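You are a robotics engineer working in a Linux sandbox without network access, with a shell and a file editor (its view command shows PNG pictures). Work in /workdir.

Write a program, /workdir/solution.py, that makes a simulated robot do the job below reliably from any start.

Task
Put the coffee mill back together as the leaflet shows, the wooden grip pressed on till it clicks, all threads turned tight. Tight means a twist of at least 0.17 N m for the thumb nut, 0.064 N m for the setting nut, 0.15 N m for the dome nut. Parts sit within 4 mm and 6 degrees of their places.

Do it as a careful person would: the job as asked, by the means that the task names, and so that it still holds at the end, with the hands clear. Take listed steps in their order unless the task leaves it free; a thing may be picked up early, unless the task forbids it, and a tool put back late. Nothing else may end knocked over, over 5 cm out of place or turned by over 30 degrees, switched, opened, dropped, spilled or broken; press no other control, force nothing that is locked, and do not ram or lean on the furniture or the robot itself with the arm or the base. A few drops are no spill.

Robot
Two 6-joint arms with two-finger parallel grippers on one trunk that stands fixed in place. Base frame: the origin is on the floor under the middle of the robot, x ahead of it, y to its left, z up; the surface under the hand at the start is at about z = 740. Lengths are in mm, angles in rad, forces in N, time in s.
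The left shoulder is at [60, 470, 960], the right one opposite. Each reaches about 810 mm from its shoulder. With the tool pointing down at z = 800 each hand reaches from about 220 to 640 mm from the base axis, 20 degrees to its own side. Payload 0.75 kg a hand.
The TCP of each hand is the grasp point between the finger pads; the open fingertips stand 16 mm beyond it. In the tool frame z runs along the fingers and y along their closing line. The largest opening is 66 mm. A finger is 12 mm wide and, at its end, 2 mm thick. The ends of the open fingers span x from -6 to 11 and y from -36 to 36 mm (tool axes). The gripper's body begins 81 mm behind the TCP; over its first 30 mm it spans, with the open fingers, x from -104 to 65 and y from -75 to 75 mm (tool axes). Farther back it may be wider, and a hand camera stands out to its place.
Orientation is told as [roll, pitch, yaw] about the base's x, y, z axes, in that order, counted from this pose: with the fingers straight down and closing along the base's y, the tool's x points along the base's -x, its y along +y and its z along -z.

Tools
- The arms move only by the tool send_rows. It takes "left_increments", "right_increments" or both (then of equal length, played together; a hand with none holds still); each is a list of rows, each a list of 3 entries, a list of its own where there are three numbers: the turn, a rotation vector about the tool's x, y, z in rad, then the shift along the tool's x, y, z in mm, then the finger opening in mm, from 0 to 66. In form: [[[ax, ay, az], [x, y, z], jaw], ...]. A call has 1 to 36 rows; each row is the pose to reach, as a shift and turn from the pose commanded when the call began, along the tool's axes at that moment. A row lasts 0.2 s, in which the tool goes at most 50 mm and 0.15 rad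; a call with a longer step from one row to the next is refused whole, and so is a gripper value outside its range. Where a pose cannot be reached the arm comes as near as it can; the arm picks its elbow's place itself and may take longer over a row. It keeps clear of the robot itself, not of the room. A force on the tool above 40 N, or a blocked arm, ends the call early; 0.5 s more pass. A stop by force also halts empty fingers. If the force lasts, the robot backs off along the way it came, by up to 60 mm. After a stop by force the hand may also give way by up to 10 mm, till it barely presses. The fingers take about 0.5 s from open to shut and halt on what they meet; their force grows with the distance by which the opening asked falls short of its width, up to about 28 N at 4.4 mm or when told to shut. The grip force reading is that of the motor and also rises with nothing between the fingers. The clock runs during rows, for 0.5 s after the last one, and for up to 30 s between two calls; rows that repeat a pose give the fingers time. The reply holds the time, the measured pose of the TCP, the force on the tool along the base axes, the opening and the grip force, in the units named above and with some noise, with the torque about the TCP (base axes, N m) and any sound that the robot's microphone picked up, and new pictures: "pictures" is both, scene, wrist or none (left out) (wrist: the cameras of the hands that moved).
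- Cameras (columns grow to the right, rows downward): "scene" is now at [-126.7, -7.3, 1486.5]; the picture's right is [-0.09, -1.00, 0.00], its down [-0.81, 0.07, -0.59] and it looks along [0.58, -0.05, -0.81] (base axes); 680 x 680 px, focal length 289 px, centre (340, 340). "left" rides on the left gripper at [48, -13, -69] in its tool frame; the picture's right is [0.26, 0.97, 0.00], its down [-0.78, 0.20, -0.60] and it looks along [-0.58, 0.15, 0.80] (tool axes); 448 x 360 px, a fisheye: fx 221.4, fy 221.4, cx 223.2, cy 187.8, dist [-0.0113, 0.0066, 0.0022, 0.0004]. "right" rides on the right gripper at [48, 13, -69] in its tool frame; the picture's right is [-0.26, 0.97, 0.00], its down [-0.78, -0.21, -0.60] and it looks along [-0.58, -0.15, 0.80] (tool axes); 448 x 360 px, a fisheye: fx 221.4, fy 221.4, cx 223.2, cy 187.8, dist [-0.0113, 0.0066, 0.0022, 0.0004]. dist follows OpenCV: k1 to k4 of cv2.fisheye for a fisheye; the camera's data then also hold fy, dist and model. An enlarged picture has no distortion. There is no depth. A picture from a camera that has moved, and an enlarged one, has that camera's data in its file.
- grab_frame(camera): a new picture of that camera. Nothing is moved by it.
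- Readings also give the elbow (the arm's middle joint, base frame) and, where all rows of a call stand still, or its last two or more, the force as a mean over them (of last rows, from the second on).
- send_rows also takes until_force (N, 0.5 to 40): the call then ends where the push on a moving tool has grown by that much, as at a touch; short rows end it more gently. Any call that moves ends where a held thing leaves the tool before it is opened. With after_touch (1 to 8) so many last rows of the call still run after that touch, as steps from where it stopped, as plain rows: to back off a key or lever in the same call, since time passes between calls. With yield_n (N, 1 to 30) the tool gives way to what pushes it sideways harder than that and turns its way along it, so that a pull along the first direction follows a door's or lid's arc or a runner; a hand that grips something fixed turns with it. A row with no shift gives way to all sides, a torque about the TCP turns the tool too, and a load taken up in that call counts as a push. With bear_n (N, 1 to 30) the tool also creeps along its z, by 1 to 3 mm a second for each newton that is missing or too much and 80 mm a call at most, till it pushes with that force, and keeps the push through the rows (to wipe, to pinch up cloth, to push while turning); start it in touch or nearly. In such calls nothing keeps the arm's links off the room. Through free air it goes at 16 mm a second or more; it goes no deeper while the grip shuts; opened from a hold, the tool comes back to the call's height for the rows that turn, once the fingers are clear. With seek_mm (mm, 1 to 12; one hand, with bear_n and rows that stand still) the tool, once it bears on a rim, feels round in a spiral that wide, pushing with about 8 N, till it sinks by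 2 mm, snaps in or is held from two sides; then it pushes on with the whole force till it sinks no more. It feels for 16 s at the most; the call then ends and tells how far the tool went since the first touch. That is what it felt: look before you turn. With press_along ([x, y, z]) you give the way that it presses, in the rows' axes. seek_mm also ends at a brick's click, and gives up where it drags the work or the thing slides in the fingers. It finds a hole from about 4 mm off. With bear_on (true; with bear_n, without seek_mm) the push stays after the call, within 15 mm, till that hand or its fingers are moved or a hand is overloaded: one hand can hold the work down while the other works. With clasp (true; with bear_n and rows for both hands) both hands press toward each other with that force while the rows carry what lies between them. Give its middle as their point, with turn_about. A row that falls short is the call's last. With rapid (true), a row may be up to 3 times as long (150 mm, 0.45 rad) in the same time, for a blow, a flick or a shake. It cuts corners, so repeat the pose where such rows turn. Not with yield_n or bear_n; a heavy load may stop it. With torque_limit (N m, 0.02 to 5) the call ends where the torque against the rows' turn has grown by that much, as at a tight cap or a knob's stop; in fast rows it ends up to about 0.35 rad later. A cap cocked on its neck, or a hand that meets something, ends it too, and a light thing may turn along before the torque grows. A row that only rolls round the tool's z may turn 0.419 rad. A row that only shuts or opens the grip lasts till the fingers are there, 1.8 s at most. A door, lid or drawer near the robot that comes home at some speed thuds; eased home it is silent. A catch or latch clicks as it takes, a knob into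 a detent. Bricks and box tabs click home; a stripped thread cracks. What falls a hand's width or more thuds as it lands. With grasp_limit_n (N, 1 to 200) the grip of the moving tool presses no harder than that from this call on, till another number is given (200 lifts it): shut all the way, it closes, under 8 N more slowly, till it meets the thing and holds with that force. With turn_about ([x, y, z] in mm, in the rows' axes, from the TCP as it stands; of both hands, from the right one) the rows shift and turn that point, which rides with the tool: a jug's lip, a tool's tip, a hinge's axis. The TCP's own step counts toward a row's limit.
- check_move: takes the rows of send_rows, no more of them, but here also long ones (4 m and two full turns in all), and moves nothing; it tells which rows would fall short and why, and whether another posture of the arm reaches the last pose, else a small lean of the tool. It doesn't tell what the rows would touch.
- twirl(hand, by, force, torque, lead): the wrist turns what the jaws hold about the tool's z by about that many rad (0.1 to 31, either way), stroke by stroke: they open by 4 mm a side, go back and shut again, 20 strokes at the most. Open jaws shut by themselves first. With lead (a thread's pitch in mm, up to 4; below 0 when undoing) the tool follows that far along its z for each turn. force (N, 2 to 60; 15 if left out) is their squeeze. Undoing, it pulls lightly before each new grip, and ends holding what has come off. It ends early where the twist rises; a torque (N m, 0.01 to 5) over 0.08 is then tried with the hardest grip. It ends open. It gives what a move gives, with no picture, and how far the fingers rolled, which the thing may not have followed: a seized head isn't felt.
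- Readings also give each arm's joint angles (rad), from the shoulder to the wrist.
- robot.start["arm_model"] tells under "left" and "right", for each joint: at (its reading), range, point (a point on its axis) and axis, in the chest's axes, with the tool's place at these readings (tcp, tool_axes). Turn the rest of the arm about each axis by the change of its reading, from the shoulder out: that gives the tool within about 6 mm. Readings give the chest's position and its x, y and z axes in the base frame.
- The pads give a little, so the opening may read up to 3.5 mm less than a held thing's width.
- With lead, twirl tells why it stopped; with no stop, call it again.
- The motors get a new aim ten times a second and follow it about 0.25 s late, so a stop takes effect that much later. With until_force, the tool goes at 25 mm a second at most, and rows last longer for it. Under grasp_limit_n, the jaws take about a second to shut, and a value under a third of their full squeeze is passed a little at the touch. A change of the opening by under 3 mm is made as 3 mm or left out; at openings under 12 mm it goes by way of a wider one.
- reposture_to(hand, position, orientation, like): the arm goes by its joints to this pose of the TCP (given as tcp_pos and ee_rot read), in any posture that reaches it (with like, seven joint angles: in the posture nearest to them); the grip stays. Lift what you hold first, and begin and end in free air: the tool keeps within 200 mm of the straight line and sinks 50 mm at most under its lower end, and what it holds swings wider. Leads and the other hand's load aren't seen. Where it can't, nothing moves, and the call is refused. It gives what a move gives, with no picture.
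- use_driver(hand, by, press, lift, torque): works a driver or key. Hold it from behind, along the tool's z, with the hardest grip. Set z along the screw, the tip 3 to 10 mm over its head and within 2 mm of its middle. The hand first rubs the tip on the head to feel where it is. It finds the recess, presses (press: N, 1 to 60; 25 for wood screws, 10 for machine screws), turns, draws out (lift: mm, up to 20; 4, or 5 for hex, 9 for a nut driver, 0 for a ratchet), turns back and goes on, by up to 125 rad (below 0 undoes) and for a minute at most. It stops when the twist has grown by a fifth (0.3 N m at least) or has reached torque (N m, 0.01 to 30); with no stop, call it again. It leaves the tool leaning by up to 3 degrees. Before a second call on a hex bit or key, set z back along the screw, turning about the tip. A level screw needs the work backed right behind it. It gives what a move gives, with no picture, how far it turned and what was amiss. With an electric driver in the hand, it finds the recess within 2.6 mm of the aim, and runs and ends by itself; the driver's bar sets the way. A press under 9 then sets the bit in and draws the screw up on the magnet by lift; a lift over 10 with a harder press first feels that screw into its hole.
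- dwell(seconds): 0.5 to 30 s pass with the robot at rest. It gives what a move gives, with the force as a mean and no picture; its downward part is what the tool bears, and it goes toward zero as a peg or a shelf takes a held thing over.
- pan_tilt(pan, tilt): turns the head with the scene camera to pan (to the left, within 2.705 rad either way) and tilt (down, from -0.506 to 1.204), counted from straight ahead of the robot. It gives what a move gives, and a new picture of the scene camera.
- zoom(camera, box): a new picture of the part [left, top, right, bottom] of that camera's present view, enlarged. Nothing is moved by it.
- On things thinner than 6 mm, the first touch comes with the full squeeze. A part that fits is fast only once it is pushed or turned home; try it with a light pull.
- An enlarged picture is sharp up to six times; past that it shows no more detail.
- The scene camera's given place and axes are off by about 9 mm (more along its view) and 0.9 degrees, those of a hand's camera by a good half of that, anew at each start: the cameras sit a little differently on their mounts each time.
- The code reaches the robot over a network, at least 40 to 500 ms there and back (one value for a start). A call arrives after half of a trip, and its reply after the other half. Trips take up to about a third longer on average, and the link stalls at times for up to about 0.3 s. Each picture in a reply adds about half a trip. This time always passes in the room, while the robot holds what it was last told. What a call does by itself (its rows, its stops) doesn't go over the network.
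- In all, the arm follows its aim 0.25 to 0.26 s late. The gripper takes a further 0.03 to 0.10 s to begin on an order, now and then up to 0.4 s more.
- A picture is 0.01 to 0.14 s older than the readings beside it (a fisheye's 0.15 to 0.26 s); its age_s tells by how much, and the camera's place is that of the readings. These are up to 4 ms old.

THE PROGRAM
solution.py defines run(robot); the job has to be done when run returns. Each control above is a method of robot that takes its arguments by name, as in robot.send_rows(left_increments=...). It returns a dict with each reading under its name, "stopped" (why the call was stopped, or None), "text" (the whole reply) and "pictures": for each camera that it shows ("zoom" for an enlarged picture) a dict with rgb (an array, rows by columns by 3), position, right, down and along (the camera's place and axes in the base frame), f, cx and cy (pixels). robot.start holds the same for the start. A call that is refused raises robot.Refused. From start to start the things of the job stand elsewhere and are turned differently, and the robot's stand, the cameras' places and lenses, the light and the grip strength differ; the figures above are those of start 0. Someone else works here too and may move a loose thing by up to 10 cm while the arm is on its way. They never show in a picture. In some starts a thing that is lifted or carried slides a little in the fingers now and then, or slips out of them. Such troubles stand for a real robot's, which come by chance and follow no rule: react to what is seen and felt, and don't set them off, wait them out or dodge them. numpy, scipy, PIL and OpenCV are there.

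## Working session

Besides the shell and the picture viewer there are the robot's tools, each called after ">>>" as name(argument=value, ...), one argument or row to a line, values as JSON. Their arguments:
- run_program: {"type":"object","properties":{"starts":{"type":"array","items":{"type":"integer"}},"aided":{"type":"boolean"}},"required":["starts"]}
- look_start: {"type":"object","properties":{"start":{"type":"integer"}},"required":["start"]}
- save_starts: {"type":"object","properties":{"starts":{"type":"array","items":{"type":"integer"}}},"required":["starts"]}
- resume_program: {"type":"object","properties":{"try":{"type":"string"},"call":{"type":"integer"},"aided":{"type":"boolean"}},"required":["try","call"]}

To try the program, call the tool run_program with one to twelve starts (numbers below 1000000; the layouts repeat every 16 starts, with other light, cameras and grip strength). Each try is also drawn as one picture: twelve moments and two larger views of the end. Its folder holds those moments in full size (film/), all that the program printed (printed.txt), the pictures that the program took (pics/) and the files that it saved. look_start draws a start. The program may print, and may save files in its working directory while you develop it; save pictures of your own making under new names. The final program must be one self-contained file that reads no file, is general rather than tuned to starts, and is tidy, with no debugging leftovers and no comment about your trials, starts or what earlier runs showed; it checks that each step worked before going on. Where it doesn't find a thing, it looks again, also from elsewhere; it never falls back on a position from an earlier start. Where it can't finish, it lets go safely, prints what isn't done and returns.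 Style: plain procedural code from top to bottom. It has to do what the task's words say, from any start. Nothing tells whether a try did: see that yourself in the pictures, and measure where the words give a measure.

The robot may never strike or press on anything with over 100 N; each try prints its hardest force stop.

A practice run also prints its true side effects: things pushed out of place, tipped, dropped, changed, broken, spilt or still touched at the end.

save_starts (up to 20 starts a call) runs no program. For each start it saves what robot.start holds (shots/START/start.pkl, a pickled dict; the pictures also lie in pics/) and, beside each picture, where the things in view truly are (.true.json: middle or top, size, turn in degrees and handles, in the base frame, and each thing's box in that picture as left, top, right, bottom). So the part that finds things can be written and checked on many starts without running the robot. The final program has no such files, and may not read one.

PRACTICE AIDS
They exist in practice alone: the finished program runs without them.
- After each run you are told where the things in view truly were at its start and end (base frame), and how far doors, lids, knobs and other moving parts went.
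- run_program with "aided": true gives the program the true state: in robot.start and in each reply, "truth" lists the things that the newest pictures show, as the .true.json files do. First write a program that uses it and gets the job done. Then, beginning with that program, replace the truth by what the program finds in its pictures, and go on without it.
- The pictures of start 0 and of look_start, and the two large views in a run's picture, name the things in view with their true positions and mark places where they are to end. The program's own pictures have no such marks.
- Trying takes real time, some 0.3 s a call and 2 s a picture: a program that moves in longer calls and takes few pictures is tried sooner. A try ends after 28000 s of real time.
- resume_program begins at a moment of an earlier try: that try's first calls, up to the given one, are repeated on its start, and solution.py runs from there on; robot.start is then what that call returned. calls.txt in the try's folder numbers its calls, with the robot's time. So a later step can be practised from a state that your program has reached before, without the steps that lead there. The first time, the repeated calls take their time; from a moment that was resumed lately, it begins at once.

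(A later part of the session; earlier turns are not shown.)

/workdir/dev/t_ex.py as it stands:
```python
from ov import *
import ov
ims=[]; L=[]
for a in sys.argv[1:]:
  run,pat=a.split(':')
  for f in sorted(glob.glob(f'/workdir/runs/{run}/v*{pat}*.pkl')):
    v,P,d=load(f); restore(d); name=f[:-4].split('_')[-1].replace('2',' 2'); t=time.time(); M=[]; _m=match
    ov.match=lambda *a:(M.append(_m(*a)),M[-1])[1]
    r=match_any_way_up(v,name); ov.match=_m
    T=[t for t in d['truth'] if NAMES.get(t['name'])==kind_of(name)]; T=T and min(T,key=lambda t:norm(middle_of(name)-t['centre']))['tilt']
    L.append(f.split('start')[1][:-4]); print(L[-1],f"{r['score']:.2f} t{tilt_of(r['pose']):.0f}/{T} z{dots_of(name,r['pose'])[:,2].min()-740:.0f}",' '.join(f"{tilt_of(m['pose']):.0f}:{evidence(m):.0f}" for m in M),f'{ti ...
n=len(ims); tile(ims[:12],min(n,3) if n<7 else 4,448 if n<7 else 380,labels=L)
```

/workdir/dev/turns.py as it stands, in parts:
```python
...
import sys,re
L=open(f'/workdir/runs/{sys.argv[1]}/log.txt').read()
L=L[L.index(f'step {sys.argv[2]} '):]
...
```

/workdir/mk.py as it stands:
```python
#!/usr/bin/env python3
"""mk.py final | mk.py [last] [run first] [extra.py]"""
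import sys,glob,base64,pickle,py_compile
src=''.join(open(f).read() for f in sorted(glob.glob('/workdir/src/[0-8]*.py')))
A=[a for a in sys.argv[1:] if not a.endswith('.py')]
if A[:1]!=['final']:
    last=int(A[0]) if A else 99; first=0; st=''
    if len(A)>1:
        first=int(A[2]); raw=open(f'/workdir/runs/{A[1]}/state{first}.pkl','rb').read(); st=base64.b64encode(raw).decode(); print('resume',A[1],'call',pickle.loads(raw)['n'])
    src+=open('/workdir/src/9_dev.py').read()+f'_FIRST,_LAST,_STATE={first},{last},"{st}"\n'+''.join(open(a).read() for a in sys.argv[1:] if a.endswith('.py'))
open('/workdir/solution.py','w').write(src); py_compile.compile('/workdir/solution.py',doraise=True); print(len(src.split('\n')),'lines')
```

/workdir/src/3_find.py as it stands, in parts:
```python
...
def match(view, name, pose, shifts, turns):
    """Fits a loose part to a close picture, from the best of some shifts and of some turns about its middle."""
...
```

>>> run_program(
  starts=[8,11,12,14,15,3,4,7],
  aided=true,
)

```text
start 8: the program ran to its end; ended at 1285 s after 730 calls; force stops 0; side effects: none; picture: runs/051_start8/film.png
truly, at the start (base frame, mm): mill case middle [578.0, -54.0, 812.0], turned -97.0 degrees; grounds tray middle [472.0, 68.0, 757.0], turned -96.0 degrees; top board middle [646.0, 149.0, 754.0], turned -73.0 degrees; burr ring middle [573.0, -178.0, 752.0], turned -86.0 degrees; burr spindle middle [595.0, -263.0, 797.0], turned -79.0 degrees; red hopper middle [675.0, -202.0, 756.0], turned -89.0 degrees; iron bridge middle [497.0, -220.0, 753.0], turned -112.0 degrees; white spacer middle [472.0, 163.0, 746.0], turned -63.0 degrees; mill crank middle [448.0, -199.0, 761.0], turned -112.0 degrees; brass collar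 middle [589.0, -382.0, 744.0], turned -82.0 degrees; thumb nut middle [394.0, 150.0, 746.0], turned -121.0 degrees; thumb nut middle [433.0, 222.0, 746.0], turned -109.0 degrees; setting nut middle [610.0, 268.0, 745.0], turned -80.0 degrees; dome nut middle [419.0, -307.0, 749.0], turned -114.0 degrees; wooden grip middle [517.0, -325.0, 759.0], turned -93.0 degrees; bridge rest middle [472.0, -210.0, 745.0], turned -112.0 degrees
truly, at the end (base frame, mm): mill case middle [267.0, 7.0, 812.0], turned 1.0 degrees; grounds tray middle [491.0, 77.0, 757.0], turned -85.0 degrees; top board middle [637.0, 166.0, 754.0], turned 11.0 degrees; burr ring middle [579.0, -90.0, 752.0], turned -102.0 degrees; burr spindle middle [428.0, -92.0, 797.0], turned -138.0 degrees; red hopper middle [692.0, -198.0, 756.0], turned 71.0 degrees; iron bridge middle [578.0, -149.0, 743.0], turned 149.0 degrees; white spacer middle [472.0, 163.0, 746.0], turned -63.0 degrees; mill crank middle [506.0, -112.0, 751.0], turned 23.0 degrees; thumb nut middle [403.0, 1.0, 746.0], turned 120.0 degrees; thumb nut middle [433.0, 222.0, 746.0], turned -109.0 degrees; setting nut middle [620.0, 245.0, 745.0], turned -10.0 degrees; dome nut middle [419.0, -307.0, 749.0], turned -114.0 degrees; wooden grip middle [368.0, -193.0, 759.0], turned 160.0 degrees; bridge rest middle [469.0, -211.0, 745.0], turned -112.0 degrees; blue xylophone bar middle [445.0, 440.0, 745.0], turned -92.0 degrees
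boa 0>0/1 42s; tra 0>1/3 60s; rin 0>0/0 48s; spi 96>0/0 114s; hop 0>1/1 36s; bri 0>0/1 41s; thu 0>3/3 38s; set 0>3/3 36s; cra 0>0/1 49s; gri 78>0/1 106s
calls 730 cpu 121 MB 286

start 11: the program ran to its end; ended at 2023 s after 1041 calls; force stops 0; side effects: none; picture: runs/051_start11/film.png
truly, at the start (base frame, mm): mill case middle [617.0, -63.0, 812.0], turned -90.0 degrees; grounds tray middle [438.0, 64.0, 757.0], turned -65.0 degrees; top board middle [685.0, 107.0, 754.0], turned -120.0 degrees; burr ring middle [579.0, -222.0, 752.0], turned -75.0 degrees; burr spindle middle [517.0, -133.0, 797.0], turned -85.0 degrees; red hopper middle [682.0, -190.0, 756.0], turned -93.0 degrees; iron bridge middle [453.0, -163.0, 753.0], turned -67.0 degrees; white spacer middle [468.0, 163.0, 746.0], turned -106.0 degrees; mill crank middle [403.0, -184.0, 761.0], turned -67.0 degrees; brass collar middle [339.0, -269.0, 744.0], turned -102.0 degrees; thumb nut middle [509.0, 242.0, 746.0], turned -84.0 degrees; thumb nut middle [410.0, 191.0, 746.0], turned -87.0 degrees; setting nut middle [621.0, 253.0, 745.0], turned -110.0 degrees; dome nut middle [458.0, -271.0, 749.0], turned -57.0 degrees; wooden grip middle [636.0, -303.0, 759.0], turned -116.0 degrees; bridge rest middle [428.0, -174.0, 745.0], turned -67.0 degrees
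truly, at the end (base frame, mm): mill case middle [267.0, 2.0, 812.0], turned 2.0 degrees; grounds tray middle [323.0, 217.0, 757.0], turned -30.0 degrees; top board middle [639.0, 49.0, 751.0], turned -95.0 degrees; burr ring middle [580.0, -222.0, 752.0], turned -75.0 degrees; burr spindle middle [518.0, -133.0, 797.0], turned -85.0 degrees; red hopper middle [708.0, -179.0, 756.0], turned -17.0 degrees; iron bridge middle [505.0, -171.0, 743.0], turned 108.0 degrees; white spacer middle [493.0, 211.0, 746.0], turned 154.0 degrees; mill crank middle [453.0, 3.0, 751.0], turned -91.0 degrees; brass collar middle [410.0, -164.0, 744.0], turned -99.0 degrees; thumb nut middle [427.0, 104.0, 746.0], turned 106.0 degrees; thumb nut middle [410.0, 191.0, 746.0], turned -87.0 degrees; setting nut middle [620.0, 209.0, 745.0], turned -69.0 degrees; dome nut middle [446.0, -278.0, 749.0], turned 68.0 degrees; wooden grip middle [549.0, -56.0, 759.0], turned 54.0 degrees; bridge rest middle [431.0, -169.0, 745.0], turned -76.0 degrees
boa 5>5/2 54s; hop 0>1/1 38s; bri 0>1/2 48s; thu 180>0/0 197s; spacer: Mishap('the fingers did not close on the spacer as they should'); set 0>0/0 37s; cra 0>0/1 99s; col 0>0/1 97s; dom 90>0/1 183s; gri None>0/2 270s
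calls 1041 cpu 161 MB 286

start 12: the program ran to its end; ended at 1672 s after 1051 calls; force stops 0; side effects: none; picture: runs/051_start12/film.png
truly, at the start (base frame, mm): mill case middle [645.0, -52.0, 812.0], turned -80.0 degrees; grounds tray middle [410.0, 35.0, 757.0], turned -56.0 degrees; top board middle [692.0, 123.0, 754.0], turned -82.0 degrees; burr ring middle [580.0, -210.0, 752.0], turned -63.0 degrees; burr spindle middle [542.0, -276.0, 797.0], turned -98.0 degrees; red hopper middle [678.0, -191.0, 756.0], turned -92.0 degrees; iron bridge middle [490.0, -160.0, 753.0], turned -95.0 degrees; white spacer middle [528.0, 121.0, 746.0], turned -86.0 degrees; mill crank middle [436.0, -154.0, 761.0], turned -95.0 degrees; brass collar middle [516.0, -356.0, 744.0], turned -99.0 degrees; thumb nut middle [561.0, 175.0, 746.0], turned -94.0 degrees; thumb nut middle [380.0, 164.0, 746.0], turned -91.0 degrees; setting nut middle [534.0, 273.0, 745.0], turned -93.0 degrees; dome nut middle [571.0, -349.0, 749.0], turned -95.0 degrees; wooden grip middle [619.0, -285.0, 759.0], turned -108.0 degrees; bridge rest middle [463.0, -157.0, 745.0], turned -95.0 degrees
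truly, at the end (base frame, mm): mill case middle [263.0, -7.0, 812.0], turned 2.0 degrees; grounds tray middle [278.0, 221.0, 757.0], turned 0.0 degrees; top board middle [576.0, 88.0, 754.0], turned -145.0 degrees; burr ring middle [579.0, -199.0, 752.0], turned 112.0 degrees; burr spindle middle [570.0, -242.0, 797.0], turned 161.0 degrees; red hopper middle [676.0, -118.0, 756.0], turned -64.0 degrees; iron bridge middle [490.0, -160.0, 753.0], turned -95.0 degrees; white spacer middle [523.0, 125.0, 746.0], turned -79.0 degrees; mill crank middle [436.0, -154.0, 761.0], turned -95.0 degrees; thumb nut middle [528.0, 148.0, 746.0], turned -60.0 degrees; thumb nut middle [392.0, 143.0, 746.0], turned 139.0 degrees; setting nut middle [534.0, 273.0, 745.0], turned -93.0 degrees; dome nut middle [532.0, -349.0, 749.0], turned 81.0 degrees; wooden grip middle [359.0, -202.0, 759.0], turned 170.0 degrees; bridge rest middle [463.0, -157.0, 745.0], turned -95.0 degrees; blue xylophone bar middle [445.0, 440.0, 745.0], turned -92.0 degrees
board: Mishap('stopped in row 34 (left hand): the held thing left the tool; the commanded pose is now the measured one'); tra 0>0/2 135s; rin 0>0/1 67s; spi 0>0/0 76s; hop 0>1/1 34s; thu 180>1/1 85s; thu 180>0/1 283s; collar: Mishap('the fingers did not close on the collar as they should'); dom 0>0/0 31s; gri None>0/1 146s
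calls 1051 cpu 206 MB 286

start 14: the program ran to its end; ended at 2676 s after 1461 calls; force stops 0; side effects: none; picture: runs/051_start14/film.png
truly, at the start (base frame, mm): mill case middle [652.0, -39.0, 812.0], turned -86.0 degrees; grounds tray middle [498.0, 39.0, 757.0], turned -84.0 degrees; top board middle [696.0, 151.0, 754.0], turned -122.0 degrees; burr ring middle [572.0, -187.0, 752.0], turned -92.0 degrees; burr spindle middle [527.0, -268.0, 797.0], turned -115.0 degrees; red hopper middle [665.0, -229.0, 756.0], turned -104.0 degrees; iron bridge middle [500.0, -144.0, 753.0], turned -93.0 degrees; white spacer middle [388.0, 99.0, 746.0], turned -64.0 degrees; mill crank middle [446.0, -140.0, 761.0], turned -93.0 degrees; brass collar middle [466.0, -351.0, 744.0], turned -92.0 degrees; thumb nut middle [537.0, 115.0, 746.0], turned -123.0 degrees; thumb nut middle [461.0, 175.0, 746.0], turned -103.0 degrees; setting nut middle [531.0, 252.0, 745.0], turned -112.0 degrees; dome nut middle [578.0, -332.0, 749.0], turned -126.0 degrees; wooden grip middle [705.0, -348.0, 759.0], turned -76.0 degrees; bridge rest middle [473.0, -143.0, 745.0], turned -93.0 degrees
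truly, at the end (base frame, mm): 
boa 12>FAIL; tra 90>1/2 156s; rin 180>0/0 157s; spi 96>FAIL; bri 180>180/2 48s; thu 90>FAIL; spacer: Mishap('the fingers did not close on the spacer as they should'); set 180>180/1 31s; cra None>FAIL; col None>None/0 87s
calls 1461 cpu 441 MB 338

start 15: the program ran to its end; ended at 1730 s after 1110 calls; force stops 0; side effects: none; picture: runs/051_start15/film.png
truly, at the start (base frame, mm): mill case middle [617.0, -62.0, 812.0], turned -82.0 degrees; grounds tray middle [442.0, 9.0, 757.0], turned -113.0 degrees; top board middle [687.0, 150.0, 754.0], turned -61.0 degrees; burr ring middle [575.0, -175.0, 752.0], turned -90.0 degrees; burr spindle middle [554.0, -241.0, 797.0], turned -116.0 degrees; red hopper middle [670.0, -235.0, 756.0], turned -88.0 degrees; iron bridge middle [453.0, -232.0, 753.0], turned -103.0 degrees; white spacer middle [485.0, 194.0, 746.0], turned -97.0 degrees; mill crank middle [400.0, -219.0, 761.0], turned -103.0 degrees; brass collar middle [347.0, -253.0, 744.0], turned -97.0 degrees; thumb nut middle [364.0, 103.0, 746.0], turned -90.0 degrees; thumb nut middle [399.0, 149.0, 746.0], turned -72.0 degrees; setting nut middle [542.0, 208.0, 745.0], turned -64.0 degrees; dome nut middle [514.0, -297.0, 749.0], turned -80.0 degrees; wooden grip middle [686.0, -319.0, 759.0], turned -93.0 degrees; bridge rest middle [426.0, -226.0, 745.0], turned -103.0 degrees
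truly, at the end (base frame, mm): 
boa 0>0/0 86s; rin 0>0/1 35s; spi 96>FAIL; hop 69>3/3 107s; thu 148>0/0 304s; spa 90>1/1 134s; set 171>172/2 40s; col 180>180/1 30s; dom None>None/1 72s; gri None>None/1 101s
calls 1110 cpu 159 MB 286

start 3: the program ran to its end; ended at 1950 s after 937 calls; force stops 0; side effects: none; picture: runs/051_start3/film.png
truly, at the start (base frame, mm): mill case middle [645.0, -58.0, 812.0], turned -100.0 degrees; grounds tray middle [484.0, 92.0, 757.0], turned -81.0 degrees; top board middle [660.0, 106.0, 754.0], turned -85.0 degrees; burr ring middle [574.0, -189.0, 752.0], turned -89.0 degrees; burr spindle middle [578.0, -248.0, 797.0], turned -74.0 degrees; red hopper middle [672.0, -227.0, 756.0], turned -94.0 degrees; iron bridge middle [492.0, -149.0, 753.0], turned -62.0 degrees; white spacer middle [524.0, 161.0, 746.0], turned -100.0 degrees; mill crank middle [444.0, -173.0, 761.0], turned -62.0 degrees; brass collar middle [414.0, -328.0, 744.0], turned -66.0 degrees; thumb nut middle [588.0, 244.0, 746.0], turned -98.0 degrees; thumb nut middle [429.0, 261.0, 746.0], turned -58.0 degrees; setting nut middle [526.0, 248.0, 745.0], turned -71.0 degrees; dome nut middle [568.0, -348.0, 749.0], turned -77.0 degrees; wooden grip middle [577.0, -299.0, 759.0], turned -69.0 degrees; bridge rest middle [468.0, -161.0, 745.0], turned -62.0 degrees
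truly, at the end (base frame, mm): mill case middle [266.0, -3.0, 812.0], turned 6.0 degrees; grounds tray middle [431.0, 114.0, 757.0], turned 0.0 degrees; top board middle [623.0, 75.0, 752.0], turned -118.0 degrees; burr ring middle [326.0, 175.0, 752.0], turned 70.0 degrees; burr spindle middle [579.0, -248.0, 797.0], turned -75.0 degrees; red hopper middle [640.0, -212.0, 756.0], turned 82.0 degrees; iron bridge middle [492.0, -149.0, 753.0], turned -62.0 degrees; white spacer middle [488.0, 12.0, 746.0], turned 139.0 degrees; mill crank middle [434.0, -77.0, 751.0], turned -100.0 degrees; brass collar middle [472.0, -236.0, 744.0], turned 24.0 degrees; thumb nut middle [567.0, 215.0, 746.0], turned -89.0 degrees; thumb nut middle [429.0, 261.0, 746.0], turned -58.0 degrees; setting nut middle [588.0, 190.0, 745.0], turned 85.0 degrees; dome nut middle [391.0, -237.0, 749.0], turned -173.0 degrees; wooden grip middle [590.0, -315.0, 753.0], turned -108.0 degrees; bridge rest middle [468.0, -161.0, 745.0], turned -62.0 degrees
boa 5>5/1 62s; tra 0>0/1 108s; rin 73>0/0 189s; hop 0>1/2 51s; thu 0>0/0 40s; spa 90>1/1 327s; set 0>0/0 50s; cra 0>3/2 56s; col 180>180/0 43s; dom None>0/0 118s
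calls 937 cpu 182 MB 286

start 4: the program ran to its end; ended at 1600 s after 910 calls; force stops 0; side effects: none; picture: runs/051_start4/film.png
truly, at the start (base frame, mm): mill case middle [645.0, -56.0, 812.0], turned -79.0 degrees; grounds tray middle [451.0, 58.0, 757.0], turned -60.0 degrees; top board middle [705.0, 136.0, 754.0], turned -94.0 degrees; burr ring middle [482.0, -67.0, 752.0], turned -74.0 degrees; burr spindle middle [568.0, -271.0, 797.0], turned -84.0 degrees; red hopper middle [657.0, -211.0, 756.0], turned -65.0 degrees; iron bridge middle [448.0, -215.0, 753.0], turned -123.0 degrees; white spacer middle [502.0, 156.0, 746.0], turned -85.0 degrees; mill crank middle [402.0, -185.0, 761.0], turned -123.0 degrees; brass collar middle [465.0, -308.0, 744.0], turned -78.0 degrees; thumb nut middle [545.0, 232.0, 746.0], turned -67.0 degrees; thumb nut middle [446.0, 259.0, 746.0], turned -91.0 degrees; setting nut middle [595.0, 153.0, 745.0], turned -96.0 degrees; dome nut middle [627.0, -378.0, 749.0], turned -73.0 degrees; wooden grip middle [695.0, -347.0, 759.0], turned -81.0 degrees; bridge rest middle [425.0, -201.0, 745.0], turned -123.0 degrees
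truly, at the end (base frame, mm): mill case middle [262.0, -3.0, 812.0], turned 3.0 degrees; grounds tray middle [422.0, 99.0, 757.0], turned 1.0 degrees; top board middle [705.0, 136.0, 754.0], turned -94.0 degrees; burr ring middle [440.0, -62.0, 752.0], turned -62.0 degrees; burr spindle middle [568.0, -271.0, 797.0], turned -84.0 degrees; red hopper middle [649.0, -199.0, 756.0], turned -127.0 degrees; iron bridge middle [445.0, -222.0, 753.0], turned -123.0 degrees; white spacer middle [502.0, 156.0, 746.0], turned -85.0 degrees; mill crank middle [490.0, -22.0, 751.0], turned 109.0 degrees; brass collar middle [481.0, -287.0, 744.0], turned 24.0 degrees; thumb nut middle [562.0, 171.0, 746.0], turned 52.0 degrees; thumb nut middle [338.0, 199.0, 746.0], turned -80.0 degrees; setting nut middle [616.0, 180.0, 745.0], turned 163.0 degrees; dome nut middle [544.0, -197.0, 749.0], turned -67.0 degrees; wooden grip middle [542.0, -118.0, 759.0], turned 152.0 degrees; bridge rest middle [423.0, -204.0, 745.0], turned -123.0 degrees
tra 0>0/1 97s; rin 73>0/0 102s; hop 0>2/1 41s; thu None>0/1 148s; thu 0>1/0 37s; set 0>1/1 35s; cra 18>0/1 172s; collar: Mishap('the fingers did not close on the collar as they should'); dom 90>0/0 112s; gri 76>0/1 157s
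calls 910 cpu 153 MB 286

start 7: the program ran to its end; ended at 2036 s after 968 calls; force stops 0; side effects: none; picture: runs/051_start7/film.png
truly, at the start (base frame, mm): mill case middle [647.0, -65.0, 812.0], turned -94.0 degrees; grounds tray middle [426.0, -20.0, 757.0], turned -82.0 degrees; top board middle [679.0, 136.0, 754.0], turned -60.0 degrees; burr ring middle [541.0, -180.0, 752.0], turned -93.0 degrees; burr spindle middle [586.0, -254.0, 797.0], turned -100.0 degrees; red hopper middle [672.0, -222.0, 756.0], turned -74.0 degrees; iron bridge middle [459.0, -195.0, 753.0], turned -81.0 degrees; white spacer middle [536.0, 55.0, 746.0], turned -104.0 degrees; mill crank middle [406.0, -202.0, 761.0], turned -81.0 degrees; brass collar middle [546.0, -251.0, 744.0], turned -87.0 degrees; thumb nut middle [565.0, 256.0, 746.0], turned -85.0 degrees; thumb nut middle [328.0, 146.0, 746.0], turned -54.0 degrees; setting nut middle [557.0, 146.0, 745.0], turned -108.0 degrees; dome nut middle [551.0, -338.0, 749.0], turned -80.0 degrees; wooden grip middle [704.0, -336.0, 759.0], turned -85.0 degrees; bridge rest middle [433.0, -199.0, 745.0], turned -81.0 degrees
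truly, at the end (base frame, mm): mill case middle [261.0, 2.0, 812.0], turned 2.0 degrees; grounds tray middle [466.0, 56.0, 757.0], turned 3.0 degrees; top board middle [665.0, 152.0, 754.0], turned 19.0 degrees; burr ring middle [541.0, -180.0, 752.0], turned -93.0 degrees; burr spindle middle [563.0, -135.0, 749.0], turned 69.0 degrees; red hopper middle [693.0, -118.0, 756.0], turned -179.0 degrees; iron bridge middle [456.0, -136.0, 743.0], turned -26.0 degrees; white spacer middle [518.0, -1.0, 746.0], turned -11.0 degrees; mill crank middle [403.0, -203.0, 761.0], turned -61.0 degrees; brass collar middle [546.0, -251.0, 744.0], turned -87.0 degrees; thumb nut middle [565.0, 256.0, 746.0], turned -85.0 degrees; thumb nut middle [371.0, 159.0, 746.0], turned 7.0 degrees; setting nut middle [582.0, 83.0, 745.0], turned -124.0 degrees; dome nut middle [506.0, -291.0, 749.0], turned -81.0 degrees; wooden grip middle [525.0, -80.0, 759.0], turned 148.0 degrees; bridge rest middle [429.0, -206.0, 745.0], turned -89.0 degrees
boa 0>0/0 52s; tra 0>0/1 66s; spi 96>FAIL; hop 0>1/1 55s; bri 180>180/1 52s; thu 180>0/0 346s; spa 0>1/0 65s; set 0>1/0 45s; dom 153>153/4 46s; gri 180>1/1 258s
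calls 968 cpu 206 MB 314
```

```bash
cd /workdir; cat > dev/sec.py <<'E'
"""sec.py run part [maxlines] : compact part of a drop log"""
import sys,re
t=open(f'/workdir/runs/{sys.argv[1]}/log.txt').read(); S=re.split(r'(?m)^.*########  ',t)
s=next(x for x in S if x.startswith(sys.argv[2]+'\n')); s=s[s.find('DROP')-12:] if 'DROP' in s and 'all' not in sys.argv else s; out=[]
for l in s.split('\n'):
    if re.match(r' +[xyzF] ',l) or 'glide' in l or 'thud' in l or not l.strip(): continue
    l=re.sub(r'^\[(\d+) \d+s\]',r'\1',l); l=re.sub(r'\[[^\]]*\]',lambda m:'['+','.join(str(round(float(x))) for x in re.findall(r'-?\d+\.?\d*',m[0]))+']',l)
    l=re.sub(r"\{.*'centre': (\[.*?\]).*'tilt': (\d+).*",r'\1 t\2',l); l=re.sub(r' dy\S+| moved \S+','',l).replace(' '+sys.argv[2]+' ',' '); out.append(l[:150])
print('\n'.join(out[:int(sys.argv[3]) if sys.argv[3:] else 30]))
E
for s in 14 15 7; do python3 dev/sec.py 051_start$s spindle 13; echo; done; python3 dev/sec.py 051_start14 board 12
```

```text
449 DROP [502,-235,740] [498,-229,749] t96
458 SEARCH 3 2 0.57 [548,-237,755] y-5 ERR[-5,0,2] t94.8/96
460 EXAMINE 0.59/114 [554,-237,746] y-78 ERR[1,1,-13] t100.5/96 | 0:-87 95:16 19:-19 100:20
460 put_aside spindle
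460 MISHAP no hand can get at the spindle
467 put_aside spindle
467 MISHAP no hand can get at the spindle
473 put_aside spindle
473 MISHAP no hand can get at the spindle
479 put_aside spindle
479 MISHAP no hand can get at the spindle
485 put_aside spindle
485 MISHAP no hand can get at the spindle

316 DROP [531,-224,740] [536,-244,749] t96
325 SEARCH 3 2 0.53 [524,-185,755] y87 ERR[-1,4,3] t93.1/96
327 EXAMINE 0.66/99 [529,-182,744] y163 ERR[8,9,-16] t102.2/96 | 0:-76 96:-9 35:-21 102:32
327 put_aside spindle
327 MISHAP no hand can get at the spindle
334 put_aside spindle
334 MISHAP no hand can get at the spindle
340 put_aside spindle
340 MISHAP no hand can get at the spindle
346 put_aside spindle
346 MISHAP no hand can get at the spindle
352 put_aside spindle
352 MISHAP no hand can get at the spindle

261 DROP [585,-204,740] [563,-135,749] t96
270 SEARCH 3 2 0.50 [619,-153,755] y-28 ERR[3,1,1] t94.7/96
272 EXAMINE 0.53/110 [623,-152,755] y27 ERR[13,7,-15] t112.1/96 | 0:-56 96:6 25:-57 112:7
272 SEARCH 3 0 0.48 [426,13,740] y-0 ERR[-137,148,48] t0.0/96
274 EXAMINE 0.41/73 [412,23,743] y-49 ERR[-96,157,5] t78.1/96 | 0:-76 96:-27 27:-15 78:-13
274 SEARCH 3 0 0.46 [716,-44,750] y0 ERR[153,92,58] t0.0/96
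276 EXAMINE 0.58/117 [717,-53,746] y2 ERR[179,82,48] t26.0/96 | 0:-73 98:-30 26:19 106:-32
276 put_aside spindle
276 MISHAP no hand can get at the spindle
283 put_aside spindle
283 MISHAP no hand can get at the spindle
289 put_aside spindle
289 MISHAP no hand can get at the spindle

148 DROP [629,116,740] [621,74,762] t12
157 SEARCH 3 2 0.49 [642,78,740] y-44 ERR[21,4,-18] t0.0/12
159 EXAMINE 0.26/193 [626,63,748] y-81 ERR[5,-12,-10] t6.0/12 | 0:-117 6:-94
159 SEARCH 3 0 0.48 [647,96,750] y59 ERR[26,22,-8] t0.0/12
161 EXAMINE 0.47/222 [647,95,726] y-35 ERR[26,21,-32] t12.7/12 | 0:-100 13:-15
161 SEARCH 3 0 0.30 [691,147,750] y-47 ERR[70,73,-8] t0.0/12
163 SEARCH 1 2 0.39 [627,66,740] y57 ERR[6,-8,-18] t0.0/12
163 SEARCH 1 0 0.40 [628,67,740] y-33 ERR[7,-7,-18] t0.0/12
166 SEARCH 1 2 0.00 board
166 SEARCH 1 0 0.00 board
170 SEARCH 3 2 0.39 [636,62,740] y-31 ERR[15,-12,-18] t0.0/12
170 SEARCH 3 0 0.40 [658,63,740] y-45 ERR[37,-11,-18] t0.0/12
```

```bash
cd /workdir && wc -l src/* && cat mk.py && cat src/1_shapes.py src/2_vision.py
```

```text
    208 src/1_shapes.py
    208 src/2_vision.py
    185 src/3_find.py
    273 src/4_arm.py
    237 src/5_plan.py
    313 src/6_look.py
    161 src/7_handle.py
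    427 src/8_job.py
    163 src/9_dev.py
      0 src/old
   2175 totalwc: src/old: Is a directory
```

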